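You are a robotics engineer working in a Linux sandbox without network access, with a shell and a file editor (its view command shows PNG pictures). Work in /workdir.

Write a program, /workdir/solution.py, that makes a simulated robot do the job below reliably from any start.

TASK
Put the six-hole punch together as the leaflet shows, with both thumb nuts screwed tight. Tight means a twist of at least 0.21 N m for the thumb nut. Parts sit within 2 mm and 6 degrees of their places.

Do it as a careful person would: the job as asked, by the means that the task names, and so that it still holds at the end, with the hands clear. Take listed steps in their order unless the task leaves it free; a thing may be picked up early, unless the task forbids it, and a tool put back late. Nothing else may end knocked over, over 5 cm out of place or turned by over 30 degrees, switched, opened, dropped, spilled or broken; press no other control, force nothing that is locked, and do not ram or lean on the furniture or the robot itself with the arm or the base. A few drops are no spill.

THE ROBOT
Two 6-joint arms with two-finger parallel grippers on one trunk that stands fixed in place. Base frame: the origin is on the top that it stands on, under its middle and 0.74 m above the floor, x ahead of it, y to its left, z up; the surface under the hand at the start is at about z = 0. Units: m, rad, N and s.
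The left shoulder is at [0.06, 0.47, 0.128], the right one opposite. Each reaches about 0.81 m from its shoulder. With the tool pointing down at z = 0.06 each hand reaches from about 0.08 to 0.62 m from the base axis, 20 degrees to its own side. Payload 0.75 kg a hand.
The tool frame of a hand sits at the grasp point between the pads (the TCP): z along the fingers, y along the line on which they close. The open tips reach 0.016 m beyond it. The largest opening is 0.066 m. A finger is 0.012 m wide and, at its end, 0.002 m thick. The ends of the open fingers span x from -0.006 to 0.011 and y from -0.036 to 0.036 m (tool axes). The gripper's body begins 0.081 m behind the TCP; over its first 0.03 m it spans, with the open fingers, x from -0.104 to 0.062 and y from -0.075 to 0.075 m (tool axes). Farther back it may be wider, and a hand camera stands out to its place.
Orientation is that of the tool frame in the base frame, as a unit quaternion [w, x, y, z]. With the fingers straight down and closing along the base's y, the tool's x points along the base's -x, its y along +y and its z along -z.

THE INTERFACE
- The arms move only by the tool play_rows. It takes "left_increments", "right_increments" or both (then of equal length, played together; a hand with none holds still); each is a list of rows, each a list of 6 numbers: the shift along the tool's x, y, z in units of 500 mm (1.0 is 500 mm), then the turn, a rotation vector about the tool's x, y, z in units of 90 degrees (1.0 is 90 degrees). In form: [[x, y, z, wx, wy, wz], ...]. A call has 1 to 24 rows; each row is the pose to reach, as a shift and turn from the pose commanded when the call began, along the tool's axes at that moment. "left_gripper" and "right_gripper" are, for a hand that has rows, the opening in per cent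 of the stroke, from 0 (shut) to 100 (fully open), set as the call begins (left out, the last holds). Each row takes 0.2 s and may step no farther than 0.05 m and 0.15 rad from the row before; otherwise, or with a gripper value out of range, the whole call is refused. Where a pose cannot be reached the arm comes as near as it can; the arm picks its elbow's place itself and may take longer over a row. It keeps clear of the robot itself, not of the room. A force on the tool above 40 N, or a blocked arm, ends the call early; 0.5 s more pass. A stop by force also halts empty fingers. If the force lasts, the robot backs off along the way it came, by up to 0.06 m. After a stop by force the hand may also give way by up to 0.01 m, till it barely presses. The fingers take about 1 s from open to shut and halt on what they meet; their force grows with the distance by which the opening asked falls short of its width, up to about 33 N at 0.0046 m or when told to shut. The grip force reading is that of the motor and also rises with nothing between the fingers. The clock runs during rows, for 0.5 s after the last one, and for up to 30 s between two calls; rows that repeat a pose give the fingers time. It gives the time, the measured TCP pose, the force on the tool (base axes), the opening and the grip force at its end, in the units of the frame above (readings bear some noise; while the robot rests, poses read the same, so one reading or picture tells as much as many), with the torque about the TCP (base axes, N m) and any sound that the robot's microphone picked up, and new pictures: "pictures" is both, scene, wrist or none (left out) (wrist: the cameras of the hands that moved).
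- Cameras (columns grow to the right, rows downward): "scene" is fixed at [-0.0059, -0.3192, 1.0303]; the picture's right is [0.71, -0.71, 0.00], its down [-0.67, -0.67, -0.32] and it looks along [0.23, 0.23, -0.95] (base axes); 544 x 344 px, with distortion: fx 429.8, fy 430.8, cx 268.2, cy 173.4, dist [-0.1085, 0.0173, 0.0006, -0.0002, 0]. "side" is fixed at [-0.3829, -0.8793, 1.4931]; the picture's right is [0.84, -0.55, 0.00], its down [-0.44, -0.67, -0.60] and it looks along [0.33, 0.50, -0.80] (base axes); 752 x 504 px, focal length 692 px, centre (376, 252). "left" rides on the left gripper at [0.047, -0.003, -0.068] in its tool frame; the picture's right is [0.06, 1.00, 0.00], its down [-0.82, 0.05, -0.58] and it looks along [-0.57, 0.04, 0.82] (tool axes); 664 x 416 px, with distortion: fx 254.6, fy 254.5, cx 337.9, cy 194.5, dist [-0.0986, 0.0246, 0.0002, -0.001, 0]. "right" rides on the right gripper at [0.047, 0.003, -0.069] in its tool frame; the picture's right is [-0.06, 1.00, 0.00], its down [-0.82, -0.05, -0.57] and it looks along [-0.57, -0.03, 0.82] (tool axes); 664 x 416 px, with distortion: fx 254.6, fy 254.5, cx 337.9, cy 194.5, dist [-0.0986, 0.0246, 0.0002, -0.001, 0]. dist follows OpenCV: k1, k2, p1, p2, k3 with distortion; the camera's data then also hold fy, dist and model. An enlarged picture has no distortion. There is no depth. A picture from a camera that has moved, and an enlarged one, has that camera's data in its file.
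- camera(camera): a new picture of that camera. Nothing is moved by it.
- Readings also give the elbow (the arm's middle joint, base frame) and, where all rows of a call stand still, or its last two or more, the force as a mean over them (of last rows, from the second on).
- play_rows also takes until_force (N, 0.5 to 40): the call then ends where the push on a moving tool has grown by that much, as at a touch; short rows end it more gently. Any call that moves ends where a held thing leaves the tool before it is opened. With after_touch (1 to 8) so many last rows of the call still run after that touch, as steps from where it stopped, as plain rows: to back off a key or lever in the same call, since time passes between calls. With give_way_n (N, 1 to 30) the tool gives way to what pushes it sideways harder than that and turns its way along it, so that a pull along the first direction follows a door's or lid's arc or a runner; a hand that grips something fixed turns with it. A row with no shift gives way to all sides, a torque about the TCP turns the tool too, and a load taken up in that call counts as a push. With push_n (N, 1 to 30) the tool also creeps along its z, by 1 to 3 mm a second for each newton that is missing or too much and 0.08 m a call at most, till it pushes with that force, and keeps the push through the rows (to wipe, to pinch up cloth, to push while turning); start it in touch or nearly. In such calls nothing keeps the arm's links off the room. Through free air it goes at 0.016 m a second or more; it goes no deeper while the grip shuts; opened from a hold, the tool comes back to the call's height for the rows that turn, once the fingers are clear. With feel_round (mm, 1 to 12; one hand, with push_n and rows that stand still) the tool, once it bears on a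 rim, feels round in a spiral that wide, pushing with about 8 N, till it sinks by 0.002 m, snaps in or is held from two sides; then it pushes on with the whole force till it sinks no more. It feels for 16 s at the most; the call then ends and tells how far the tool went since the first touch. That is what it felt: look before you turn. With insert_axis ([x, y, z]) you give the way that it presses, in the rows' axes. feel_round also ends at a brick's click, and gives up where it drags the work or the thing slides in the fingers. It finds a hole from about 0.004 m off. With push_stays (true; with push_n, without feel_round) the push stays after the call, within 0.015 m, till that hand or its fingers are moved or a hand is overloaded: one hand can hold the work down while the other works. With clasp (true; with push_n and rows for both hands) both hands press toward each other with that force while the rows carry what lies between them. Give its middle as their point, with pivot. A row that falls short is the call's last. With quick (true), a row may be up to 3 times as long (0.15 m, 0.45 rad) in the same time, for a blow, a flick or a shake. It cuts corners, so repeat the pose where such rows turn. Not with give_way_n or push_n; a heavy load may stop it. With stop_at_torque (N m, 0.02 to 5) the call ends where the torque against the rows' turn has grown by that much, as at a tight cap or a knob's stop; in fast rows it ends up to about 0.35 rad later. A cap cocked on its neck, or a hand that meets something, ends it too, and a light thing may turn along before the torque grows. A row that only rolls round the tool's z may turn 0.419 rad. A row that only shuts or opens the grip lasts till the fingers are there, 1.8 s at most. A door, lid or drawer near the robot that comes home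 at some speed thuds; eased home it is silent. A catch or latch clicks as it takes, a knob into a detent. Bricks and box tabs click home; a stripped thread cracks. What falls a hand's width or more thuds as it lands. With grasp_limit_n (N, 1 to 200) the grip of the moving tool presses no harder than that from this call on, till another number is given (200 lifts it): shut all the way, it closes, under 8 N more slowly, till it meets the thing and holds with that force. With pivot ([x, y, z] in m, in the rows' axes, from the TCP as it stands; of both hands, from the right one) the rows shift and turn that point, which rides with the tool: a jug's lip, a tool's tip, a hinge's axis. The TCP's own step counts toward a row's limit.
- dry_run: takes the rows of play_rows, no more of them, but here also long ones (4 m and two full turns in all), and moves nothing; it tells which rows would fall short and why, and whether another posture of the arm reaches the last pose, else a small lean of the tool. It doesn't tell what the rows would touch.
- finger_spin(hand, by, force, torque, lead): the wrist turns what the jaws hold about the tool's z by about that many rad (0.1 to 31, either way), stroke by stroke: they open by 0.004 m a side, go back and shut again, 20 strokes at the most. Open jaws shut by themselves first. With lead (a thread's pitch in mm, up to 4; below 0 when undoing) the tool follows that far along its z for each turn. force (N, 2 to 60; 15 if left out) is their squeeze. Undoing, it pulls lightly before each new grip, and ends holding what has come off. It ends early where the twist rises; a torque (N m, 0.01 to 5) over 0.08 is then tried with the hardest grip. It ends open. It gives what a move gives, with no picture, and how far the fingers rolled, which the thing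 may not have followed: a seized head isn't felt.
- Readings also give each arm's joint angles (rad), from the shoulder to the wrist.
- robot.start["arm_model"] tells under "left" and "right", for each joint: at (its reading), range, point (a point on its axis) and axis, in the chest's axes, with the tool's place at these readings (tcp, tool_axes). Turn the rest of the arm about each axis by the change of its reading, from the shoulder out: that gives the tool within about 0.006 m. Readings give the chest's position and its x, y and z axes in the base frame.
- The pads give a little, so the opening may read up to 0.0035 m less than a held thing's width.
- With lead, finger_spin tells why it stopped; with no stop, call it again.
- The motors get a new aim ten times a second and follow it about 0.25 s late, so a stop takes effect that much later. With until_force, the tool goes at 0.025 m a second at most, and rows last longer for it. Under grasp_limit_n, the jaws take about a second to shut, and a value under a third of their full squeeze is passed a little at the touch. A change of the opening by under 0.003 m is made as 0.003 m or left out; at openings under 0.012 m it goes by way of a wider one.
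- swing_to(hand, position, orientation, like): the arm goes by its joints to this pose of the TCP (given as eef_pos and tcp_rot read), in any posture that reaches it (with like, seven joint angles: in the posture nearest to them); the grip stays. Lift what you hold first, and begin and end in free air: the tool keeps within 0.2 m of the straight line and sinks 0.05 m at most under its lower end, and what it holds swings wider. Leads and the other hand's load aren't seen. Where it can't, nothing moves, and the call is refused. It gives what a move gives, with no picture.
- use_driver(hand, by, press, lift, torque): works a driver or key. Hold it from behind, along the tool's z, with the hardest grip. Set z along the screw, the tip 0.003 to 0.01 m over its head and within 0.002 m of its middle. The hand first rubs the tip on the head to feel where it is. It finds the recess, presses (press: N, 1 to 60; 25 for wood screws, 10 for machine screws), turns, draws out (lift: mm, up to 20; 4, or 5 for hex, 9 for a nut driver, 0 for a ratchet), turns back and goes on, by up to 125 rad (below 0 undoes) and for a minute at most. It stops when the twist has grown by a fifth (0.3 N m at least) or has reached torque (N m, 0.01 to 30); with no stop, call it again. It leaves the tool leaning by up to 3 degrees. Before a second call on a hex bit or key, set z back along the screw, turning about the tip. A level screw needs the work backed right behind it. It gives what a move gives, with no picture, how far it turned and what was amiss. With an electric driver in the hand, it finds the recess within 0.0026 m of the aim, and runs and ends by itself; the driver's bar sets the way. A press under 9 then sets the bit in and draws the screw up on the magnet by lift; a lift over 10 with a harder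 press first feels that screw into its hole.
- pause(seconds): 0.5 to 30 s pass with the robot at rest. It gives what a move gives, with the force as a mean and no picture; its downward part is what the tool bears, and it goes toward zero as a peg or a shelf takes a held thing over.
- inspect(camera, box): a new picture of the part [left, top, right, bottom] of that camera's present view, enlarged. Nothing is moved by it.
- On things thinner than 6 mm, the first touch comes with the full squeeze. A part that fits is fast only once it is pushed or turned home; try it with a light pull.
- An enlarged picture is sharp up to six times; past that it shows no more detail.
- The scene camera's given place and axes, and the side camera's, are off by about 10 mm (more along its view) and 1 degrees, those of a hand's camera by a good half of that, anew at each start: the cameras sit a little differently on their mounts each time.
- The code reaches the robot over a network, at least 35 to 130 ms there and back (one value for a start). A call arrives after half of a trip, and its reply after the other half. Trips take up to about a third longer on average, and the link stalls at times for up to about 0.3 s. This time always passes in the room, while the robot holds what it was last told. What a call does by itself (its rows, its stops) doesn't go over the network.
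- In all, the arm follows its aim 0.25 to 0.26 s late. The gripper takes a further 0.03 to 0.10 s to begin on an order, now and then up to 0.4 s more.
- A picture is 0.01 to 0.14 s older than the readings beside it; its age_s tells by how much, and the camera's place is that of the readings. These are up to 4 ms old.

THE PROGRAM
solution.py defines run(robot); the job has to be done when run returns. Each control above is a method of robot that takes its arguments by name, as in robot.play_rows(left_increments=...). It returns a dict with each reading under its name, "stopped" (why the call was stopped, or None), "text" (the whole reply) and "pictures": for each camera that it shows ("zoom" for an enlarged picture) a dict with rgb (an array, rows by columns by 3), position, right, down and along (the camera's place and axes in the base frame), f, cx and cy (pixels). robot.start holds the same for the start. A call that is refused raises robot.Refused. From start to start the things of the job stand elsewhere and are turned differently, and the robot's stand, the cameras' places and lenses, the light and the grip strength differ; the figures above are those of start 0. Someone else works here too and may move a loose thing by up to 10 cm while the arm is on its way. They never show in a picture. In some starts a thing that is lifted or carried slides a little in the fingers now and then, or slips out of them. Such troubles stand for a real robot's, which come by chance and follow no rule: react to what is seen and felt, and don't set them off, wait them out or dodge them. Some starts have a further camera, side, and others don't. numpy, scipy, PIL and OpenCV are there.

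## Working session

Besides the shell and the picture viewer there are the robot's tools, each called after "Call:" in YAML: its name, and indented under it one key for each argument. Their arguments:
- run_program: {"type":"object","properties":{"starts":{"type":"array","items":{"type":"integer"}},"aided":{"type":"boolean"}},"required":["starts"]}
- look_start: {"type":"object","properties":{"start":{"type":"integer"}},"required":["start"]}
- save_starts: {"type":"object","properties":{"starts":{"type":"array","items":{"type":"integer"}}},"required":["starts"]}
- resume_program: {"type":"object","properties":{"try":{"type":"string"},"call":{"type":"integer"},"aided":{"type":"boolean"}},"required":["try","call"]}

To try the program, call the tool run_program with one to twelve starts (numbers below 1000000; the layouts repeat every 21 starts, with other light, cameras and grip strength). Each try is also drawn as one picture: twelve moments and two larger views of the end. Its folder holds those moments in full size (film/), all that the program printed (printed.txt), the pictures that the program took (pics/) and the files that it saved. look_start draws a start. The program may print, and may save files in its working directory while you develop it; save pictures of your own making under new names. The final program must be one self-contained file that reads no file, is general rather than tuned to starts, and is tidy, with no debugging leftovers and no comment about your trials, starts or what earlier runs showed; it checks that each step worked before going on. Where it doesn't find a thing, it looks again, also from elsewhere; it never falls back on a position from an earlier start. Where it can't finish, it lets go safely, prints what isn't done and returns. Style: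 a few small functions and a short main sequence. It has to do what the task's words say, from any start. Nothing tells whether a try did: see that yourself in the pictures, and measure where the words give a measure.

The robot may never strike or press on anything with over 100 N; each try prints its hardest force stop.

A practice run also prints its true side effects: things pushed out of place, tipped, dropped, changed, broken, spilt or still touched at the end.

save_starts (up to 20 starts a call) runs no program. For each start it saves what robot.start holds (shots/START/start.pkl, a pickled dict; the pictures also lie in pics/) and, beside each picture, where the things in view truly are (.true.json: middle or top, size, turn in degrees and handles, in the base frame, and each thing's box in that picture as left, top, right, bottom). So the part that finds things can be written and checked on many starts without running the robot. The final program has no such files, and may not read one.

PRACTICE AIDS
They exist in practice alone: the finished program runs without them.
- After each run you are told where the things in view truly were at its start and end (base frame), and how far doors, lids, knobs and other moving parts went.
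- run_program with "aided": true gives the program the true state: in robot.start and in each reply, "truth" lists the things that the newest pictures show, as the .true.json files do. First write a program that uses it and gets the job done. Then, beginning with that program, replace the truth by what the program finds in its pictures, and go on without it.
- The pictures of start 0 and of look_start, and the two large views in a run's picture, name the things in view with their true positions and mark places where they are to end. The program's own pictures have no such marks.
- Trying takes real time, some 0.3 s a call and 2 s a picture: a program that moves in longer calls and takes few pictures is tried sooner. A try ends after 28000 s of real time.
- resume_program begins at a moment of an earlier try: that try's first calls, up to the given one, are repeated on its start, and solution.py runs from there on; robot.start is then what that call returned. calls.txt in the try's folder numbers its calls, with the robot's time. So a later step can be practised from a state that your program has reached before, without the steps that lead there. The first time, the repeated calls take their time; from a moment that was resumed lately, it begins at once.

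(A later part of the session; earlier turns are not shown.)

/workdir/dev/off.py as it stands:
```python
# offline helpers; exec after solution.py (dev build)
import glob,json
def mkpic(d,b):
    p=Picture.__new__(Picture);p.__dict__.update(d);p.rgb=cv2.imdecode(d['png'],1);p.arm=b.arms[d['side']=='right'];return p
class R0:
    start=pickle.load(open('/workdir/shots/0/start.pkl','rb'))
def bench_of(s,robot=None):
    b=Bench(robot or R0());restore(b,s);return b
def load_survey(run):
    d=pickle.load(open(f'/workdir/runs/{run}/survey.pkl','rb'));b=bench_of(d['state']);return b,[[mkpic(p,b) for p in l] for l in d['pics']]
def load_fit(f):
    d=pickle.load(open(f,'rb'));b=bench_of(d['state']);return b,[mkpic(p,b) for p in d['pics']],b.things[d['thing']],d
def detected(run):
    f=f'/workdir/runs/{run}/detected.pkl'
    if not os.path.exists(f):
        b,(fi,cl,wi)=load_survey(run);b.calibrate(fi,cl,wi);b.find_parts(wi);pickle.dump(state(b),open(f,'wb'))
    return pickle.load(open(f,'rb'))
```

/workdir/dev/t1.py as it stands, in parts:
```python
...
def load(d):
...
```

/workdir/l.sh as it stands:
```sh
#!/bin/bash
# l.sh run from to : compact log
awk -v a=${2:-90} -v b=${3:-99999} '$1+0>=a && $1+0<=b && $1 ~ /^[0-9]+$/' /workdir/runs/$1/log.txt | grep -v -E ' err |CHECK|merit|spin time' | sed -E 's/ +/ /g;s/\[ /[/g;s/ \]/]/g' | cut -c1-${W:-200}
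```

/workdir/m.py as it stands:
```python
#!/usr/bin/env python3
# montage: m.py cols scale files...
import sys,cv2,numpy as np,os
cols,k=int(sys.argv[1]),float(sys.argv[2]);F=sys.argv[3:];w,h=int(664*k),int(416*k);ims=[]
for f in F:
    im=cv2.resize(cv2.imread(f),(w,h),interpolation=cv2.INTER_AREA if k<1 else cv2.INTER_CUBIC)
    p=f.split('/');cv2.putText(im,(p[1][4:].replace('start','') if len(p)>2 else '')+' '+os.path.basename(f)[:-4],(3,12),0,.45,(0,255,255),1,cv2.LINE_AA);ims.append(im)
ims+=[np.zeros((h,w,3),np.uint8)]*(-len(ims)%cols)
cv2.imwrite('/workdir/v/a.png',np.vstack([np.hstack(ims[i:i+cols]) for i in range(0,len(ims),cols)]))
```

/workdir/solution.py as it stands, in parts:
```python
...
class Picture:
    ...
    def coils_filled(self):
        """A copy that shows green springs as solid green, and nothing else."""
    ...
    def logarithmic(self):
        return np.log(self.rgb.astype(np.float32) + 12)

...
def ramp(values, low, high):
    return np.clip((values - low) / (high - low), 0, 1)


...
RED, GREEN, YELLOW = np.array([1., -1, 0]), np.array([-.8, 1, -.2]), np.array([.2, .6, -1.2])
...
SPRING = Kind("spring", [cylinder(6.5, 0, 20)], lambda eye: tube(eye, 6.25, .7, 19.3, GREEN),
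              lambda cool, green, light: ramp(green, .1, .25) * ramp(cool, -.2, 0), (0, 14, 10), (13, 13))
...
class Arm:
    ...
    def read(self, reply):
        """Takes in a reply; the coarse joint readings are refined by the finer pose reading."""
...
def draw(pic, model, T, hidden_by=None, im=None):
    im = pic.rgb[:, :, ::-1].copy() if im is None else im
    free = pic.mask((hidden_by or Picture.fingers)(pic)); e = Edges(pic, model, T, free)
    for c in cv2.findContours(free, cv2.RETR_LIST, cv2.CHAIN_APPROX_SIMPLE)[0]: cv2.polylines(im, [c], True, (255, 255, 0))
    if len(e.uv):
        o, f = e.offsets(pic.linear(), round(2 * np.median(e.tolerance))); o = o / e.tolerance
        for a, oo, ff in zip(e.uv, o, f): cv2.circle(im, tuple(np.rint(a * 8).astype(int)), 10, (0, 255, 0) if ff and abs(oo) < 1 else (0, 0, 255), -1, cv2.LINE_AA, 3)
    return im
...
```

Call:
run_program:
  starts: [1,3,7,16,0,9]

```text
start 1: the program ran to its end; ended at 2263 s after 863 calls; force stops 1, the hardest at 40 N; side effects: none; picture: runs/012_start1/film.png
truly, at the start (base frame, m): punch foot middle [0.16, 0.04, 0.029], turned 91.0 degrees; die plate middle [0.288, 0.05, 0.015], turned -90.0 degrees; guide bar middle [0.346, 0.05, 0.042], turned -90.0 degrees; press bar middle [0.401, 0.05, 0.03], turned -90.0 degrees; punch spring middle [0.033, 0.307, 0.01], turned -137.0 degrees; punch spring middle [0.466, 0.036, 0.01], turned 62.0 degrees; punch spring middle [0.35, 0.233, 0.01], turned -78.0 degrees; punch spring middle [0.46, 0.211, 0.01], turned -126.0 degrees; punch spring middle [0.527, 0.027, 0.01], turned 144.0 degrees; punch spring middle [0.056, 0.15, 0.01], turned 40.0 degrees; spacer collar middle [0.484, 0.289, 0.004], turned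 -133.0 degrees; punch pin middle [-0.014, -0.253, 0.02], turned -152.0 degrees; punch pin middle [0.389, -0.087, 0.02], turned -175.0 degrees; punch pin middle [0.387, -0.125, 0.02], turned 49.0 degrees; punch pin middle [0.039, -0.064, 0.02], turned -59.0 degrees; punch pin middle [0.326, -0.122, 0.02], turned 61.0 degrees
truly, at the end (base frame, m): punch foot middle [0.16, 0.039, 0.029], turned 91.0 degrees; die plate middle [0.16, 0.04, 0.019], turned -89.0 degrees; guide bar middle [0.16, 0.039, 0.06], turned 91.0 degrees; press bar middle [0.401, 0.05, 0.03], turned -90.0 degrees; punch spring middle [0.16, 0.101, 0.049], turned -28.0 degrees; punch spring middle [0.525, 0.075, 0.01], turned 60.0 degrees; punch spring middle [0.159, 0.083, 0.051], turned -114.0 degrees; punch spring middle [0.16, -0.005, 0.051], turned 23.0 degrees; punch spring middle [0.527, 0.027, 0.01], turned 144.0 degrees; punch spring middle [0.16, -0.023, 0.051], turned -23.0 degrees; spacer collar middle [0.159, 0.165, 0.026], turned 170.0 degrees; punch pin middle [-0.014, -0.253, 0.02], turned -152.0 degrees; punch pin middle [0.389, -0.087, 0.02], turned -175.0 degrees; punch pin middle [0.387, -0.125, 0.02], turned 49.0 degrees; punch pin middle [0.039, -0.064, 0.02], turned -59.0 degrees; punch pin middle [0.326, -0.122, 0.02], turned 61.0 degrees

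start 3: the program ran to its end; ended at 2929 s after 1109 calls; force stops 0; side effects: none; picture: runs/012_start3/film.png
truly, at the start (base frame, m): punch foot middle [0.128, -0.015, 0.029], turned -95.0 degrees; die plate middle [0.228, 0.021, 0.015], turned -87.0 degrees; guide bar middle [0.286, 0.024, 0.042], turned -87.0 degrees; press bar middle [0.341, 0.026, 0.03], turned -87.0 degrees; punch spring middle [0.443, 0.073, 0.01], turned -12.0 degrees; punch spring middle [0.159, 0.303, 0.02], turned -12.0 degrees; punch spring middle [0.364, 0.208, 0.01], turned -101.0 degrees; punch spring middle [0.275, 0.254, 0.01], turned -28.0 degrees; punch spring middle [0.013, 0.117, 0.01], turned 157.0 degrees; punch spring middle [0.121, 0.22, 0.012], turned -89.0 degrees; spacer collar middle [-0.025, 0.33, 0.004], turned 152.0 degrees; punch pin middle [-0.008, -0.205, 0.02], turned 147.0 degrees; punch pin middle [0.26, -0.442, 0.02], turned -140.0 degrees; punch pin middle [0.257, -0.387, 0.02], turned -149.0 degrees; punch pin middle [0.103, -0.207, 0.026], turned -102.0 degrees; punch pin middle [-0.037, -0.307, 0.02], turned 23.0 degrees
truly, at the end (base frame, m): punch foot middle [0.125, -0.028, 0.029], turned -95.0 degrees; die plate middle [0.126, -0.028, 0.019], turned -94.0 degrees; guide bar middle [0.126, -0.028, 0.06], turned 86.0 degrees; press bar middle [0.341, 0.024, 0.03], turned -87.0 degrees; punch spring middle [0.122, -0.072, 0.051], turned -41.0 degrees; punch spring middle [0.128, -0.003, 0.051], turned -140.0 degrees; punch spring middle [0.131, 0.036, 0.051], turned 164.0 degrees; punch spring middle [0.121, -0.091, 0.051], turned -3.0 degrees; punch spring middle [0.129, 0.017, 0.051], turned 66.0 degrees;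 punch spring middle [0.124, -0.052, 0.051], turned -73.0 degrees; spacer collar middle [0.136, 0.098, 0.026], turned 115.0 degrees; punch pin middle [0.128, -0.003, 0.051], turned 133.0 degrees; punch pin middle [0.131, 0.036, 0.051], turned -69.0 degrees; punch pin middle [0.123, -0.072, 0.051], turned -78.0 degrees; punch pin middle [0.129, 0.017, 0.051], turned 28.0 degrees; punch pin middle [0.121, -0.091, 0.051], turned 21.0 degrees

start 7: the program ran to its end; ended at 3002 s after 965 calls; force stops 0; side effects: none; picture: runs/012_start7/film.png
truly, at the start (base frame, m): punch foot middle [0.19, 0.064, 0.029], turned -84.0 degrees; die plate middle [0.289, 0.04, 0.015], turned -91.0 degrees; guide bar middle [0.347, 0.039, 0.042], turned -91.0 degrees; press bar middle [0.402, 0.038, 0.03], turned -91.0 degrees; punch spring middle [0.111, 0.257, 0.01], turned 150.0 degrees; punch spring middle [0.023, 0.267, 0.01], turned 35.0 degrees; punch spring middle [0.405, 0.225, 0.01], turned 130.0 degrees; punch spring middle [0.177, 0.434, 0.01], turned 152.0 degrees; punch spring middle [0.429, 0.299, 0.01], turned -174.0 degrees; punch spring middle [0.46, 0.138, 0.01], turned -54.0 degrees; spacer collar middle [0.477, 0.1, 0.004], turned 174.0 degrees; punch pin middle [0.348, -0.131, 0.02], turned 132.0 degrees; punch pin middle [0.113, -0.289, 0.02], turned 102.0 degrees; punch pin middle [0.172, -0.12, 0.02], turned -163.0 degrees; punch pin middle [0.419, -0.103, 0.02], turned 43.0 degrees; punch pin middle [0.091, -0.216, 0.02], turned -168.0 degrees
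truly, at the end (base frame, m): punch foot middle [0.214, 0.068, 0.029], turned -94.0 degrees; die plate middle [0.214, 0.068, 0.019], turned -94.0 degrees; guide bar middle [0.214, 0.067, 0.06], turned 87.0 degrees; press bar middle [0.402, 0.038, 0.03], turned -91.0 degrees; punch spring middle [0.217, 0.112, 0.051], turned 87.0 degrees; punch spring middle [0.023, 0.267, 0.01], turned 35.0 degrees; punch spring middle [0.217, 0.131, 0.052], turned -113.0 degrees; punch spring middle [0.435, 0.299, 0.006], turned -118.0 degrees; punch spring middle [0.46, 0.138, 0.01], turned -54.0 degrees; spacer collar middle [0.222, 0.193, 0.026], turned 80.0 degrees; punch pin middle [0.348, -0.131, 0.02], turned 132.0 degrees; punch pin middle [0.113, -0.289, 0.02], turned 102.0 degrees; punch pin middle [0.172, -0.12, 0.02], turned -163.0 degrees; punch pin middle [0.419, -0.103, 0.02], turned 43.0 degrees; punch pin middle [0.091, -0.216, 0.02], turned -168.0 degrees; punch pin middle [0.05, -0.083, 0.02], turned 23.0 degrees

start 16: the program ran to its end; ended at 1213 s after 590 calls; force stops 0; side effects: none; picture: runs/012_start16/film.png
truly, at the start (base frame, m): punch foot middle [0.187, -0.042, 0.029], turned -92.0 degrees; die plate middle [0.282, -0.066, 0.015], turned -89.0 degrees; guide bar middle [0.33, -0.154, 0.041], turned 91.0 degrees; press bar middle [0.395, -0.065, 0.03], turned -89.0 degrees; punch spring middle [0.434, 0.154, 0.01], turned -96.0 degrees; punch spring middle [0.463, -0.007, 0.01], turned 176.0 degrees; punch spring middle [0.345, 0.179, 0.01], turned 108.0 degrees; punch spring middle [0.018, 0.193, 0.01], turned -117.0 degrees; punch spring middle [0.099, 0.214, 0.01], turned -115.0 degrees; punch spring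 middle [0.446, 0.058, 0.01], turned 143.0 degrees; spacer collar middle [0.332, 0.092, 0.004], turned 75.0 degrees; punch pin middle [0.034, -0.224, 0.02], turned -83.0 degrees; punch pin middle [0.177, -0.28, 0.026], turned 1.0 degrees; punch pin middle [0.007, -0.322, 0.02], turned 70.0 degrees; punch pin middle [0.318, -0.365, 0.005], turned -85.0 degrees; punch pin middle [0.27, -0.444, 0.02], turned -9.0 degrees
truly, at the end (base frame, m): punch foot middle [0.187, -0.043, 0.029], turned -92.0 degrees; die plate middle [0.187, -0.043, 0.019], turned -92.0 degrees; guide bar middle [0.187, -0.043, 0.06], turned 88.0 degrees; press bar middle [0.395, -0.065, 0.03], turned -89.0 degrees; punch spring middle [0.434, 0.154, 0.01], turned -96.0 degrees; punch spring middle [0.463, -0.007, 0.01], turned 176.0 degrees; punch spring middle [0.345, 0.179, 0.01], turned 108.0 degrees; punch spring middle [0.018, 0.193, 0.01], turned -117.0 degrees; punch spring middle [0.099, 0.214, 0.01], turned -115.0 degrees; punch spring middle [0.446, 0.058, 0.01], turned 143.0 degrees; spacer collar middle [0.193, 0.083, 0.026], turned 58.0 degrees; punch pin middle [0.034, -0.224, 0.02], turned -83.0 degrees; punch pin middle [0.177, -0.28, 0.026], turned 1.0 degrees; punch pin middle [0.007, -0.322, 0.02], turned 70.0 degrees; punch pin middle [0.318, -0.365, 0.005], turned -85.0 degrees; punch pin middle [0.27, -0.444, 0.02], turned -9.0 degrees

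start 0: the program ran to its end; ended at 2393 s after 858 calls; force stops 0; side effects: none; picture: runs/012_start0/film.png
truly, at the start (base frame, m): punch foot middle [0.154, 0.032, 0.029], turned 83.0 degrees; die plate middle [0.276, 0.075, 0.015], turned -102.0 degrees; guide bar middle [0.333, 0.063, 0.042], turned -102.0 degrees; press bar middle [0.387, 0.051, 0.03], turned -102.0 degrees; punch spring middle [0.086, 0.26, 0.01], turned -92.0 degrees; punch spring middle [-0.03, 0.256, 0.01], turned 51.0 degrees; punch spring middle [0.184, 0.429, 0.01], turned 31.0 degrees; punch spring middle [0.488, 0.078, 0.01], turned 144.0 degrees; punch spring middle [0.065, 0.163, 0.01], turned 142.0 degrees; punch spring middle [0.05, 0.246, 0.01], turned 178.0 degrees; spacer collar middle [0.33, 0.328, 0.004], turned 42.0 degrees; punch pin middle [0.418, -0.096, 0.02], turned 174.0 degrees; punch pin middle [0.064, -0.074, 0.02], turned 96.0 degrees; punch pin middle [0.078, -0.265, 0.02], turned -42.0 degrees; punch pin middle [0.337, -0.361, 0.02], turned -152.0 degrees; punch pin middle [0.249, -0.4, 0.02], turned 39.0 degrees
truly, at the end (base frame, m): punch foot middle [0.154, 0.034, 0.029], turned 82.0 degrees; die plate middle [0.155, 0.034, 0.019], turned -98.0 degrees; guide bar middle [0.154, 0.034, 0.06], turned -98.0 degrees; press bar middle [0.387, 0.051, 0.03], turned -102.0 degrees; punch spring middle [0.16, 0.102, 0.049], turned 154.0 degrees; punch spring middle [-0.03, 0.256, 0.01], turned 51.0 degrees; punch spring middle [0.184, 0.429, 0.01], turned 31.0 degrees; punch spring middle [0.488, 0.078, 0.01], turned 144.0 degrees; punch spring middle [0.065, 0.163, 0.01], turned 142.0 degrees; punch spring middle [0.167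, 0.074, 0.05], turned 164.0 degrees; spacer collar middle [0.171, 0.158, 0.026], turned -17.0 degrees; punch pin middle [0.418, -0.096, 0.02], turned 174.0 degrees; punch pin middle [0.064, -0.074, 0.02], turned 96.0 degrees; punch pin middle [0.078, -0.265, 0.02], turned -42.0 degrees; punch pin middle [0.337, -0.361, 0.02], turned -152.0 degrees; punch pin middle [0.249, -0.4, 0.02], turned 39.0 degrees

start 9: the program ran to its end; ended at 2718 s after 895 calls; force stops 0; side effects: none; picture: runs/012_start9/film.png
truly, at the start (base frame, m): punch foot middle [0.199, -0.039, 0.029], turned -92.0 degrees; die plate middle [0.29, -0.043, 0.015], turned -90.0 degrees; guide bar middle [0.106, -0.027, 0.03], turned 87.0 degrees; press bar middle [0.403, -0.042, 0.03], turned -90.0 degrees; punch spring middle [0.331, 0.094, 0.01], turned 29.0 degrees; punch spring middle [0.399, 0.218, 0.01], turned 117.0 degrees; punch spring middle [0.294, 0.18, 0.01], turned -160.0 degrees; punch spring middle [0.431, 0.083, 0.01], turned 76.0 degrees; punch spring middle [0.334, -0.066, 0.01], turned -59.0 degrees; punch spring middle [0.352, 0.339, 0.01], turned -136.0 degrees; spacer collar middle [0.349, 0.234, 0.004], turned -16.0 degrees; punch pin middle [0.048, -0.204, 0.02], turned 87.0 degrees; punch pin middle [0.355, -0.241, 0.02], turned -140.0 degrees; punch pin middle [0.118, -0.32, 0.02], turned -87.0 degrees; punch pin middle [0.354, -0.293, 0.02], turned -3.0 degrees; punch pin middle [0.083, -0.327, 0.02], turned -170.0 degrees
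truly, at the end (base frame, m): punch foot middle [0.207, -0.037, 0.029], turned -91.0 degrees; die plate middle [0.207, -0.037, 0.019], turned -91.0 degrees; guide bar middle [0.207, -0.038, 0.06], turned 89.0 degrees; press bar middle [0.403, -0.042, 0.03], turned -90.0 degrees; punch spring middle [0.331, 0.094, 0.01], turned 29.0 degrees; punch spring middle [0.209, 0.002, 0.05], turned -27.0 degrees; punch spring middle [0.294, 0.18, 0.01], turned -160.0 degrees; punch spring middle [0.431, 0.083, 0.01], turned 76.0 degrees; punch spring middle [0.334, -0.066, 0.01], turned -59.0 degrees; punch spring middle [0.352, 0.339, 0.01], turned -136.0 degrees; punch pin middle [0.355, -0.241, 0.02], turned -140.0 degrees; punch pin middle [0.118, -0.32, 0.02], turned -87.0 degrees; punch pin middle [0.354, -0.293, 0.02], turned -3.0 degrees; punch pin middle [0.344, -0.337, 0.02], turned 30.0 degrees; spacer collar middle [0.205, -0.163, 0.026], turned -172.0 degrees; thumb nut middle [0.209, 0.089, 0.052], turned -97.0 degrees
```

```bash
cd /workdir; for s in 0 1 3 7 9 16; do echo == $s; grep -E 'SETBACK|FAILED|Error|PLAN|TIGHTEN' runs/012_start$s/log.txt | sed -E 's/ +/ /g;s/PLAN (\w+ ?\w*) (left|right).*/\1/' | cut -c1-90 | tr '\n' ';' | sed 's/spacer //g;s/thumb //g;s/ plate//g;s/ bar//g'; echo; done
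```

```text
== 0
 96 die; 119 collar; 140 collar; 159 guide; 183 nut; 202 TIGHTEN; 240 nut; 260 TIGHTEN; 315 spring; 339 spring; 378 SETBACK the spring has not stayed in its place; 435 spring; 459 SETBACK the guide is not where it was; 514 spring; 539 SETBACK the guide is not where it was; 594 spring; 620 SETBACK the guide is not where it was; 690 spring; 715 SETBACK the guide is not where it was; 766 spring; 798 SETBACK the guide is not where it was;
== 1
 90 die; 115 collar; 137 collar; 162 guide; 183 nut; 203 TIGHTEN; 243 TIGHTEN FAILED the right arm was stopped: stopped in row 7 (right hand): the held thi; 246 nut; 267 TIGHTEN; 317 spring; 334 spring; 357 SETBACK the spring has not stayed in its place; 407 spring; 439 SETBACK the guide is not where it was; 503 spring; 532 SETBACK the spring has not stayed in its place; 588 spring; 603 SETBACK the left arm was stopped: stopped in row 4 (left hand): the force on the tool; 665 spring; 691 spring; 711 spring; 730 SETBACK the spring has not stayed in its place; 784 spring; 808 spring; 813 SETBACK the spring is not where it was;
== 3
 97 die; 125 collar; 130 SETBACK the collar is not where it was; 189 collar; 211 collar; 233 guide; 264 nut; 286 TIGHTEN; 351 TIGHTEN FAILED the left arm was stopped: stopped in row 7 (left hand): the held thing; 354 nut; 378 TIGHTEN; 428 TIGHTEN FAILED the right arm was stopped: stopped in row 6 (right hand): the held thi; 431 spring; 463 SETBACK the guide is not where it was; 521 spring; 550 SETBACK the guide is not where it was; 607 spring; 625 spring; 646 spring; 667 spring; 688 spring; 710 SETBACK the spring has not stayed in its place; 768 spring; 803 spring; 833 pin; 858 pin; 881 pin; 904 pin; 927 pin; 947 pin; 971 press; 987 SETBACK the guide is not where it was;1038 press;1057 SETBACK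 the guide is not where it was;
== 7
 90 die; 121 collar; 151 collar; 174 guide; 203 nut; 221 TIGHTEN; 335 TIGHTEN FAILED a nut does not come tight; 338 nut; 358 TIGHTEN; 457 TIGHTEN FAILED a nut does not come tight; 460 spring; 481 SETBACK the spring has not stayed in its place; 531 spring; 536 SETBACK the spring is not where it was; 586 spring; 619 spring; 638 spring; 652 SETBACK the spring is not in the fingers; 706 spring; 798 SETBACK the spring does not go in; 856 SETBACK no hand can take the spring where it is; 913 SETBACK no hand can take the spring where it is;
== 9
 97 die; 123 collar; 142 collar; 163 guide; 203 nut; 222 TIGHTEN; 326 TIGHTEN FAILED a nut does not come tight; 329 nut; 347 TIGHTEN; 444 TIGHTEN FAILED the left arm was stopped: stopped in row 7 (left hand): the held thing; 447 spring; 467 SETBACK the spring has not stayed in its place; 518 spring; 527 SETBACK the spring is not in the fingers; 578 spring; 610 SETBACK the guide is not where it was; 661 spring; 688 SETBACK the guide is not where it was; 739 spring; 766 SETBACK the guide is not where it was; 817 spring; 843 SETBACK the guide is not where it was;
== 16
 90 die; 112 collar; 134 collar; 139 SETBACK the collar is not where it was; 190 collar; 210 guide; 237 nut; 251 SETBACK the left arm was stopped: stopped in row 11 (left hand): the held thing left ; 309 nut; 323 SETBACK the left arm was stopped: stopped in row 8 (left hand): the held thing left t; 374 nut; 394 TIGHTEN; 412 TIGHTEN FAILED the left arm was stopped: stopped in row 9 (left hand): the held thing; 415 nut; 442 SETBACK the nut is not in the fingers; 489 SETBACK no nut is to be seen; 537 SETBACK no nut is to be seen;
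```

```bash
cd /workdir; W=190 ./l.sh 012_start3 90 9999 | sed -n '/PLAN thumb/,/PLAN spring/p' | grep -v grip | head -70
```

```text
 264 PLAN thumb nut left pick [306.1 416.3 -1. -0.] pitch 0 seat [126. 90.] open 40 1s
 267 fit thumb nut q 0.89 [-0.17 -0.29 0.97 -0.07 -0.06 0.]
 273 settle 4 [0.3 -0.42 0.42] [2. -6. 7.]
 278 fit thumb nut q 0.83 [-0.43 -0.04 -0.2 0.05 4.09 0.]
 278 fit foot q 0.88 [0.91 -0.37 0.69 0.19 0.61 1.75]
 280 settle 1 [-0.17 -0.1 -0.02] [10. 0. 1.]
 281 at [0. -0.3 54.5 0. 1.8 -16.1] [1.0, 0.7, -2.6]
 282 at [-0.4 -0.1 51.3 0. -0.8 0.9] [1.3, -2.6, 1.3]
 285 fit thumb nut q 0.88 [-0.78 -0.08 0.57 3.56 10.55 -0.]
 286 TIGHTEN
 288 fit foot q 0.9 [-1.06 0.11 0.43 -0.63 -0.73 -0.5]
 288 fit thumb nut q 0.89 [-1.65 0.08 0.57 -0.09 -1.49 -0.]
 288 nut [127.7 -0.1 51. -180. 2.2 -0.7]
 290 settle 1 [0.08 -0. 0.01] [-3. 0. -4.]
 290 before [126. -0.1 73.1 -0.2 -3.5 -0.1] [-1.36 0.15 1.91 0.02 1.08 0.39]
 291 ! finger_spin the twist at the wrist rose to the torque asked for ['fingers rolled: 6.353', 'strokes: 5', 'stopped: the twist at the wrist rose to the torque asked for']
 292 after [131. -19.1 56.6 -92.3 24.4 -27.8] [-1.32 0.19 1.92 0.06 1.06 2.01] 64.5 658.4 [-0.99, 0.24, -0.36]
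 297 fit foot q 0.79 [-6.55 0.61 1.15 0.38 2.64 1.28]
 297 fit thumb nut q 0.84 [3.01 0.17 0.82 -0.77 4.16 -0.]
 297 nut [122.9 -0.2 51. -180. -6.8 -0.4]
 300 settle 2 [-0.1 0.01 0.78] [3. 1. -3.]
 300 before [126. 0.1 73.8 -0.2 2.6 -0.8] [-1.37 0.17 1.88 0.02 1.1 0.38]
 302 after [124.1 -16.4 77.8 -70.9 25.2 0.3] [-1.34 0.18 1.85 0.04 1.11 1.63] 0.0 695.1 [0.14, 0.06, 0.01]
 306 fit foot q 0.9 [-3.94 0.39 0.69 -0.15 -0.72 2.9]
 306 fit thumb nut q 0.85 [0.18 0.13 -1.06 -0.44 1. 0.]
 306 nut [125.9 -0.1 49.2 180. -0.3 -0.6]
 309 settle 2 [0.25 -0.27 0.62] [-3. -2. 2.]
 309 before [125.7 -0.3 71.8 0.1 -2.4 2.2] [-1.37 0.18 1.87 0.02 1.09 0.36]
 310 ! finger_spin None ['fingers rolled: 17.977', 'strokes: 7']
 311 after [128.3 3.1 63.6 -135.4 12.2 -6.7] [-1.38 0.18 1.9 0.03 1.06 2.71] 65.7 807.5 [0.04, 0.03, 0.0]
 316 fit foot q 0.86 [-2.88 -0.08 0.25 -0.58 -1.43 -0.17]
 316 fit thumb nut q 0.82 [-1.56 0.14 -3.21 -0.13 -0.89 -0.]
 316 nut [127.6 -0.2 45.6 -180. 2.3 -0.7]
 318 settle 1 [-0.1 0.3 0.42] [-1. 0. 4.]
 318 before [126.3 0.1 68. 0.2 -1.3 -0.2] [-1.37 0.2 1.87 0.02 1.08 0.36]
 319 ! finger_spin None ['fingers rolled: 2.478', 'strokes: 4']
 320 after [126.6 -1.5 61.3 -133.9 -15.3 -26.] [-1.38 0.22 1.85 0.03 1.1 2.69] 65.9 888.8 [0.13, 0.0, 0.01]
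 325 fit foot q 0.88 [0.23 0.14 0.39 -0.67 -1.31 -0.05]
 325 fit thumb nut q 0.83 [-1.03 0.2 -0.12 -0.17 -0.95 -0.]
 325 nut [127.1 -0.2 44.9 -180. 2.3 -0.8]
 327 settle 1 [0.34 -0.24 -0.41] [-2. -1. 3.]
 327 before [125.8 -0.4 66.5 0.1 -2.2 1.3] [-1.37 0.2 1.87 0.02 1.08 0.36]
 328 ! finger_spin None ['fingers rolled: 2.496', 'strokes: 4']
 329 after [128.1 1.1 60.8 -135.9 -11.5 -25.] [-1.38 0.21 1.87 0.04 1.09 2.72] 65.9 969.4 [0.12, 0.02, 0.01]
 334 fit foot q 0.88 [-0.03 -0.25 0.47 -0.51 -1.13 0.67]
 334 fit thumb nut q 0.83 [-1.58 0.09 1.15 -0.25 -1.66 0.]
 334 nut [127.6 -0.1 45.4 -180. 2.8 -0.8]
 336 settle 1 [0.28 -0.34 0.9] [-3. 1. 3.]
 336 before [125.7 -0.3 68.3 0.2 -3.3 -0.9] [-1.37 0.19 1.87 0.02 1.08 0.36]
 337 ! finger_spin None ['fingers rolled: 2.478', 'strokes: 4']
 338 after [125.7 -0.6 60.7 -134.5 -19.6 -23.4] [-1.38 0.23 1.85 0.03 1.1 2.7] 65.7 1049.2 [0.02, -0.01, -0.02]
 343 fit foot q 0.88 [-0.23 -0.08 0.35 -0.55 -1.32 -0.61]
 343 fit thumb nut q 0.85 [-1.2 0.15 -0.85 -0.18 -0.7 -0.]
 343 nut [127.3 -0.2 44. -180. 2. -0.7]
 346 settle 2 [0.37 -0.35 0.08] [-2. 2. -2.]
 346 before [125.7 -0.4 66.1 -0.1 -2.5 -1.9] [-1.37 0.2 1.87 0.02 1.08 0.37]
 347 ! finger_spin None ['fingers rolled: 5.428', 'strokes: 5']
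 348 after [125.5 -0.1 47.6 -153. 0.1 -4.5] [-1.38 0.23 1.89 0.02 1.02 3.03] 65.9 1137.4 [-0.14, 0.01, -0.06]
 350 ! play_rows stopped in row 7 (left hand): the held thing left the tool; the commanded pose is now the measured one ['stopped in row 7 (left hand): the held thing left the tool; the comm
 351 TIGHTEN FAILED the left arm was stopped: stopped in row 7 (left hand): the held thing left the tool; the commanded pose is now the measured one
 354 PLAN thumb nut right pick [308.8 -217.8 1.1 -15.] pitch 0 seat [-126. 15.] open 40 1s
 358 fit thumb nut q 0.87 [-0.03 0.06 -1.21 0. 0.16 -0.]
 363 settle 3 [0.78 -0.44 0.05] [3. -6. 5.]
 368 fit thumb nut q 0.83 [0.04 0.02 -0.47 0.39 20.32 -0.]
 368 fit foot q 0.81 [0.68 0.06 0.32 -0.1 1.34 0.63]
 372 settle 3 [0.26 -0.26 0.01] [12. -13. 3.]
 373 at [-0.8 -0.6 55. 0.3 4.5 -16.9] [-1.0, -0.1, -2.4]
 374 at [-0.4 -0.2 51.2 0.1 1.9 -5.7] [-2.1, -0.7, 2.4]
 377 fit thumb nut q 0.85 [-0.34 -0.12 0.1 -3.19 9.97 0.]
 378 TIGHTEN
```

```bash
cd /workdir; W=130 ./l.sh 012_start0 315 460; echo; W=130 ./l.sh 012_start1 334 358;  echo; W=130 ./l.sh 012_start9 447 468
```

```text
 315 PLAN spring left pick [81.7 258.1 0.7 -90.] pitch 0 seat [-63.5 0.] open 25 1s
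 318 fit spring q 0.73 [0.71 -0.07 -1.11 1.42 -0.13 0.]
 323 settle 3 [0.56 -0.27 0.53] [-4. 0. -5.]
 324 grip 0 11.6 33.1
 328 fit spring q 0.5 [0.99 0.46 -1.97 5.2 18.53 0.]
 328 fit spring q 0.54 [1.97 0.67 -4.89 22.77 72.85 0.08]
 328 fit guide bar q 0.87 [-0.44 -0.05 0.39 0.08 -0.45 -0.8]
 334 settle 5 [0.02 0.21 0.12] [15. 6. 1.]
 335 at [-0.8 0.1 11.4 0.1 -19.8 -10.9] [-1.9, 1.1, 0.2]
 335 at [-0.8 0.1 11.4 0.1 -19.8 -10.9] [-1.9, 1.1, 0.2]
 336 grip 18 17.5 0.1
 338 fit spring q 0.38 [2.6 1.46 1.77 -23.61 8.47 0.]
 339 PLAN spring left pick [46.5 243.6 1.7 -90.] pitch 0 seat [-44.5 0.] open 25 1s
 341 fit spring q 0.73 [0.72 -0.44 -3.01 1.01 -0.48 0.]
 346 settle 3 [0.76 -0.22 0.89] [-3. 1. -4.]
 347 grip 0 11.6 33.2
 352 fit spring q 0.41 [1.45 0.48 -1.55 1.88 -3.73 -0.]
 352 fit spring q 0.57 [4.66 0.82 -3.27 8.66 -128.65 -0.01]
 352 fit guide bar q 0.86 [0.34 0.24 0.47 0.02 0.24 0.69]
 357 settle 4 [-0.02 -0.24 0.13] [11. 4. -5.]
 358 at [3. 1.1 19. -0.4 4.2 0.3] [-1.0, 2.0, 5.6]
 360 at [4.3 1. 18.4 0.2 23.8 4.5] [-1.1, 0.9, 4.9]
 362 at [0.9 1.8 16.4 0.1 8.9 4.5] [-0.5, 1.1, 0.6]
 364 at [0.4 0.2 13.6 -0.1 6.7 1.] [-0.3, 1.3, 0.1]
 367 fit spring q 0.45 [0.58 -0.29 1.46 -0.51 22.35 -0.]
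 367 fit spring q 0.47 [-2.64 -0.18 1.23 10.72 246.6 -0.02]
 367 fit guide bar q 0.85 [-0.31 -0.16 0.54 0.01 -0.73 -1.2]
 372 settle 4 [0.27 -0.2 0.06] [10. -1. -21.]
 373 at [0. 1.1 11.8 -1.3 -12.5 -0.9] [-0.5, 2.5, -1.4]
 373 at [0. 1.1 11.8 -1.3 -12.5 -0.9] [-0.5, 2.5, -1.4]
 374 grip 18 18.2 0.0
 376 fit spring q 0.29 [0.05 1.12 1.57 30.57 1.88 0.]
 377 grip 25 25.1 0.0
 378 SETBACK the spring has not stayed in its place
 434 foot [152 32 0 83]F100
 434 die plate [152 32 16 -97]F98
 434 guide bar [152 32 30 -97]F86
 434 press bar [384 52 13 78]88
 434 spacer collar [136 -93 22]F92 [168 157 22]F89
 434 thumb nut [168 157 44]F91 [136 -93 44]F83
 434 spring [160 95 41]F94 [-34 253 0]87 [178 428 -1]83 [488 78 -2]81 [61 161 0]79 [157 67 51]L63
 434 pin [337 -361 1]73 [40 -265 2]73 [62 -76 1]71 [249 -401 1]71 [416 -95 2]68 [78 -266 0]54
 434 peg board [216 310 0 1]87
 434 pin block [219 -211 1 0]97
 434 leaflet [481 -297 0 2]74
 435 PLAN spring left pick [156.7 67.2 51. -111.5] pitch 55 seat [63.5 135.] open 25 0s
 437 fit spring q 0.65 [-0.11 -0.24 0.7 18.77 -1.92 0.]
 446 settle 7 [1.17 -0.28 1.68] [12. 8. 17.]
 447 grip 0 10.9 32.8
 452 fit spring q 0.65 [-0.27 0.02 -2.37 1.82 -20.01 -0.]
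 452 fit guide bar q 0.35 [0.18 0.16 -0.35 -0.06 -0.45 -1.9]
 456 settle 0 [-0.29 0.81 -0.26] [19. 6. -4.]
 458 grip 25 25.1 0.2
 459 SETBACK the guide bar is not where it was

 334 PLAN spring left pick [60.4 148.3 -0.2 -90.] pitch 0 seat [-44.5 0.] open 25 1s
 336 fit spring q 0.82 [0.51 -0.08 -1.04 1.31 -0.06 -0.]
 338 settle 0 [0.03 -0.14 0.9] [0. -1. -0.]
 339 grip 0 11.6 28.7
 343 fit spring q 0.47 [0.31 0.13 0.04 0.17 18.32 -0.]
 343 fit spring q 0.49 [0.68 0.26 -1.42 1.18 67.76 -0.03]
 343 fit guide bar q 0.9 [-0. 0.18 0.25 0.22 1.1 -0.57]
 349 settle 5 [-0.02 0.03 -0.1] [14. 4. -3.]
 350 at [5. 0.3 21.2 -0.1 10.7 2.4] [-0.8, 1.0, 7.9]
 352 at [1.1 0.1 11.9 0.1 8.8 0.4] [0.6, -5.0, 0.4]
 352 at [1.1 0.1 11.9 0.1 8.8 0.4] [0.6, -5.0, 0.4]
 353 grip 18 17.7 0.0
 355 fit spring q 0.33 [5.33 0.56 5.35 -34.01 11.87 0.02]
 356 grip 25 24.7 0.1
 357 SETBACK the spring has not stayed in its place

 447 PLAN spring left pick [394.3 223.8 -1.7 -30.] pitch 0 seat [63.5 180.] open 25 1s
 450 fit spring q 0.82 [0.34 -0.16 1.24 -0.94 0.69 0.]
 452 settle 0 [0.7 0.1 0.45] [1. -3. 3.]
 453 grip 0 11.0 30.8
 457 fit spring q 0.44 [1.24 -0.01 -1.74 -1.09 -11.5 0.]
 457 fit spring q 0.64 [3.06 -0.33 -0.13 -29.13 -176.99 0.02]
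 457 fit guide bar q 0.88 [-0.15 -0.96 0.29 -0.06 -0.48 -6.4]
 461 settle 3 [-0.08 0.23 0.12] [5. 2. 1.]
 462 at [-1.2 -0.3 11.9 0.1 -11. -3.5] [0.4, 0.4, -0.6]
 462 at [-1.2 -0.3 11.9 0.1 -11. -3.5] [0.4, 0.4, -0.6]
 463 grip 18 18.0 0.1
 465 fit spring q 0.24 [2.67 -1.41 -0.2 -15.38 19.17 -0.1]
 466 grip 25 25.0 0.0
 467 SETBACK the spring has not stayed in its place
```

```bash
cd /workdir; ./m.py 3 .65 runs/012_start0/fits/{0328_spring,0338_spring,0352_spring,0367_spring,0452_guide}.jpg runs/012_start1/fits/0343_spring.jpg runs/012_start9/fits/0457_spring.jpg runs/012_start3/fits/{098*_guide,045*_guide}.jpg
```

```text
[ WARN:0@0.027] global loadsave.cpp:275 findDecoder imread_('runs/012_start0/fits/0452_guide.jpg'): can't open/read file: check file path/integrity
Traceback (most recent call last):
  File "/workdir/./m.py", line 6, in <module>
    im=cv2.resize(cv2.imread(f),(w,h),interpolation=cv2.INTER_AREA if k<1 else cv2.INTER_CUBIC)
cv2.error: OpenCV(4.12.0) /io/opencv/modules/imgproc/src/resize.cpp:4208: error: (-215:Assertion failed) !ssize.empty() in function 'resize'
```

View /workdir/v/a.png

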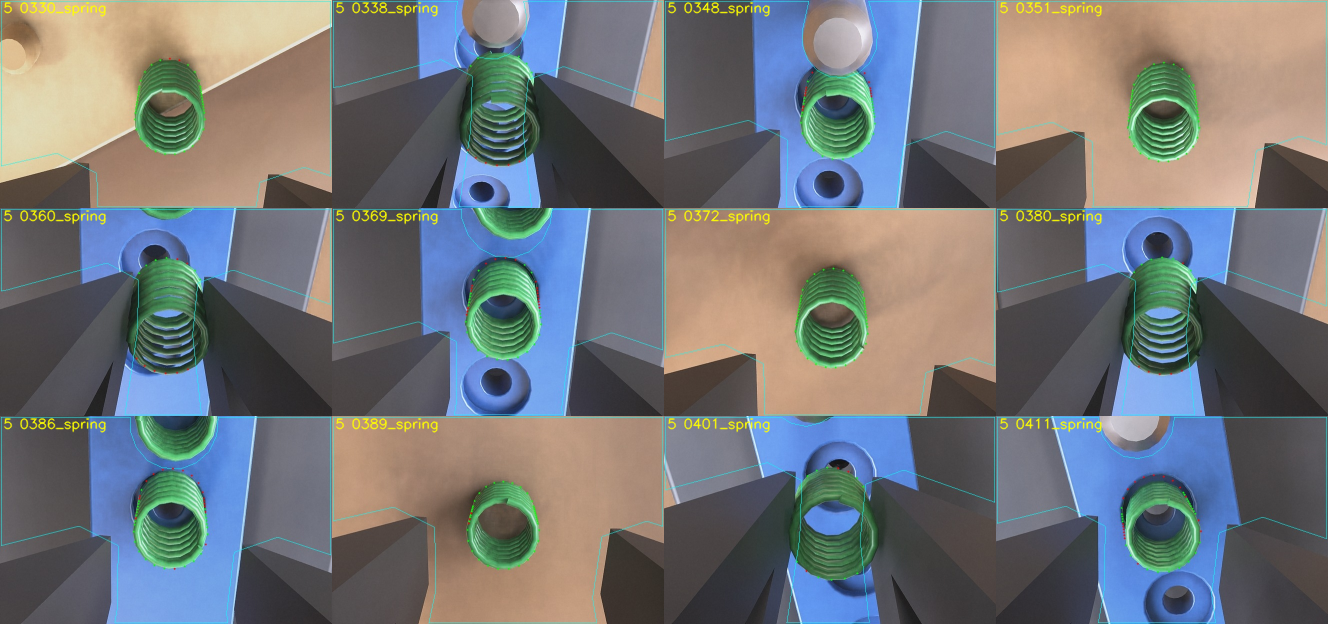

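```bash
cd /workdir; ./m.py 3 .65 runs/012_start0/fits/{0328_spring,0338_spring,0352_spring,0367_spring,0451_guide}.jpg runs/012_start1/fits/0343_spring.jpg runs/012_start9/fits/0457_spring.jpg runs/012_start3/fits/{098*_guide,045*_guide}.jpg
```

```text
[ WARN:0@0.030] global loadsave.cpp:275 findDecoder imread_('runs/012_start3/fits/045*_guide.jpg'): can't open/read file: check file path/integrity
Traceback (most recent call last):
  File "/workdir/./m.py", line 6, in <module>
    im=cv2.resize(cv2.imread(f),(w,h),interpolation=cv2.INTER_AREA if k<1 else cv2.INTER_CUBIC)
cv2.error: OpenCV(4.12.0) /io/opencv/modules/imgproc/src/resize.cpp:4208: error: (-215:Assertion failed) !ssize.empty() in function 'resize'
```

View /workdir/v/a.png

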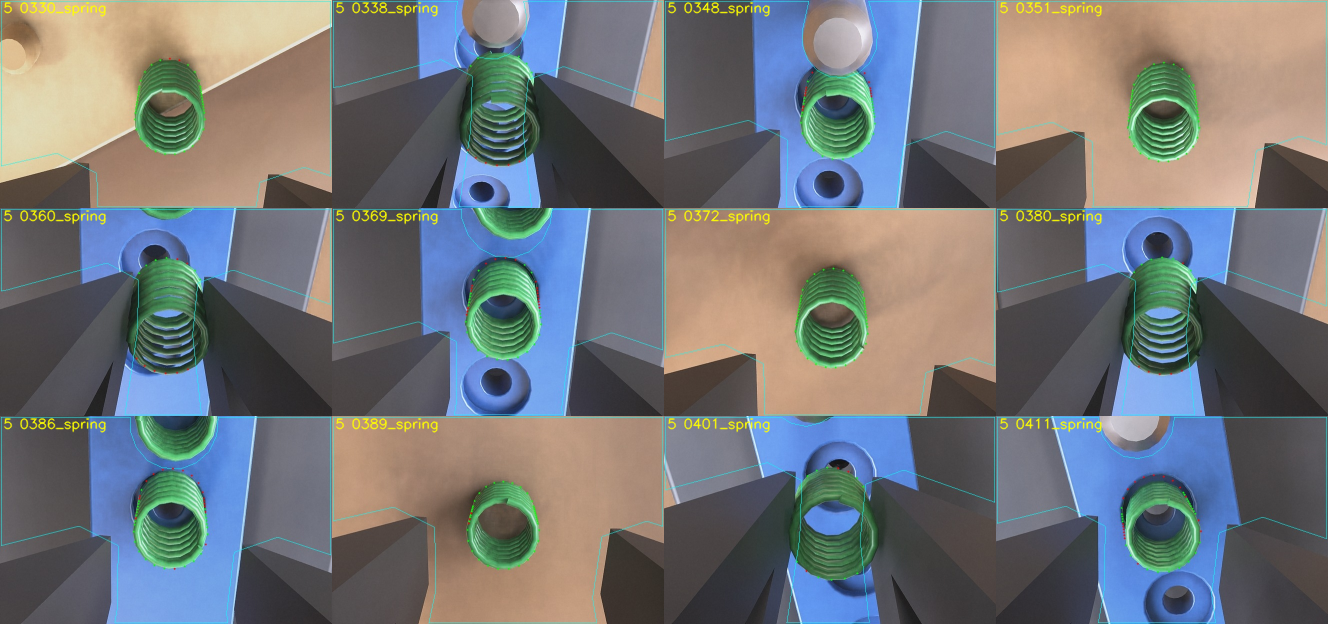

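```bash
cd /workdir; sed -i 's/F=sys.argv\[3:\];/F=[f for f in sys.argv[3:] if os.path.exists(f) or print("missing",f)];/' m.py; ./m.py 3 .65 runs/012_start0/fits/{0328_spring,0338_spring,0352_spring,0367_spring,0451_guide}.jpg runs/012_start1/fits/0343_spring.jpg runs/012_start9/fits/0457_spring.jpg runs/012_start3/fits/{098*_guide,044*_guide}.jpg; ls -la v/a.png
```

```text
-rw-r--r-- 1 agent agent 1440923 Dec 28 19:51 v/a.png
```

View /workdir/v/a.png

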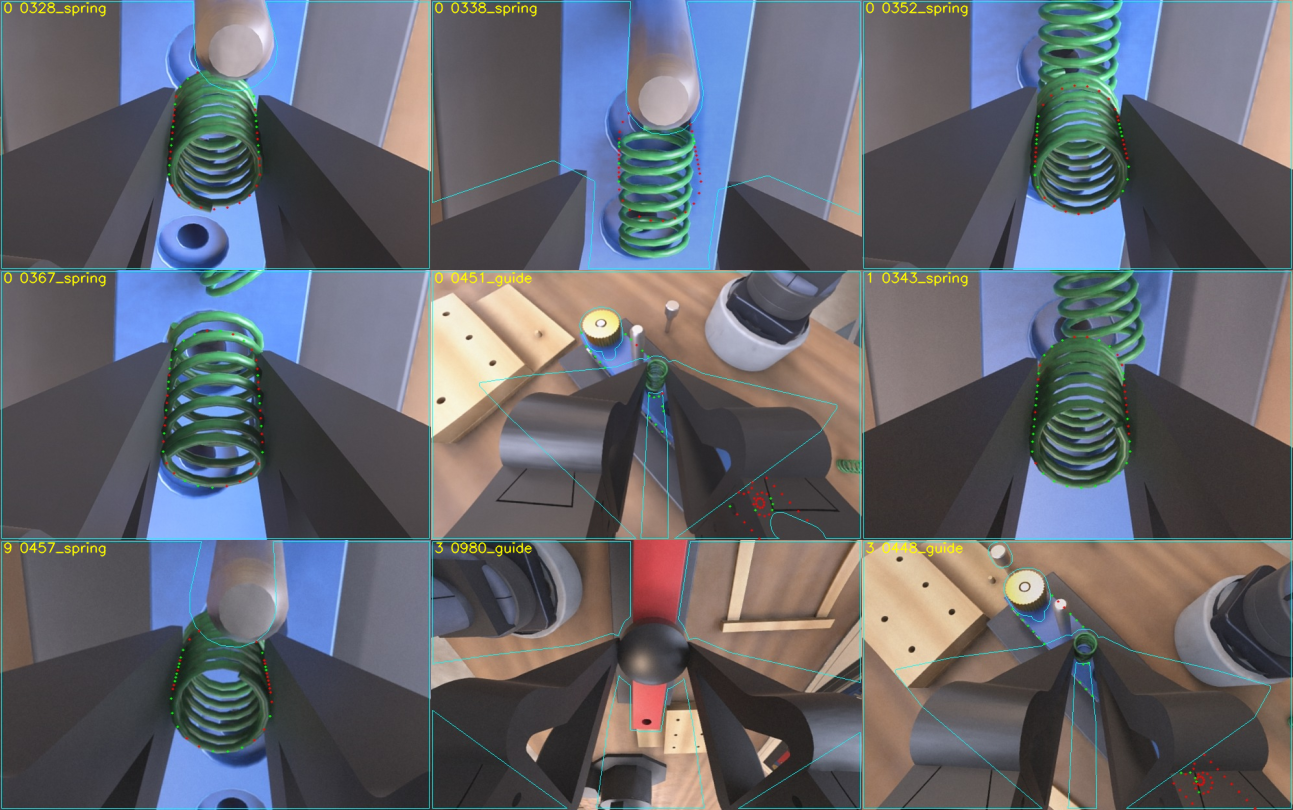

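```bash
cd /workdir; cat > /tmp/t.py <<'EOF'
exec(open('/workdir/solution.py').read());exec(open('/workdir/dev/off.py').read())
F=['012_start0/fits/0328','012_start1/fits/0343','012_start9/fits/0457','012_start7/fits/0474','012_start3/fits/0619','012_start1/fits/0328']
ims=[]
import glob
for f in F:
    g=[x for x in sorted(glob.glob('/workdir/runs/'+f[:-1]+'?_spring.pkl')) if pickle.load(open(x,'rb'))['k'].get('held')]
    if not g: continue
    b,P,t,d=load_fit(g[0]);p=P[0];fl=p.coils_filled()
    im=draw(p,SPRING.edges,t.pose,lambda p:[])[60:380,172:492];raw=ramp(cv2.GaussianBlur(p.logarithmic(),(0,0),.7)@GREEN.astype(np.float32),0,.6)
    ims.append(np.vstack([im,np.uint8(np.dstack([raw]*3)*255)[60:380,172:492],draw(fl,SPRING.edges,t.pose,lambda p:[])[60:380,172:492]]))
cv2.imwrite('/workdir/v/a.png',cv2.resize(np.hstack(ims),None,fx=.75,fy=.75,interpolation=cv2.INTER_AREA));print(len(ims))
EOF
OMP_NUM_THREADS=1 python3 /tmp/t.py
```

```text
5
```

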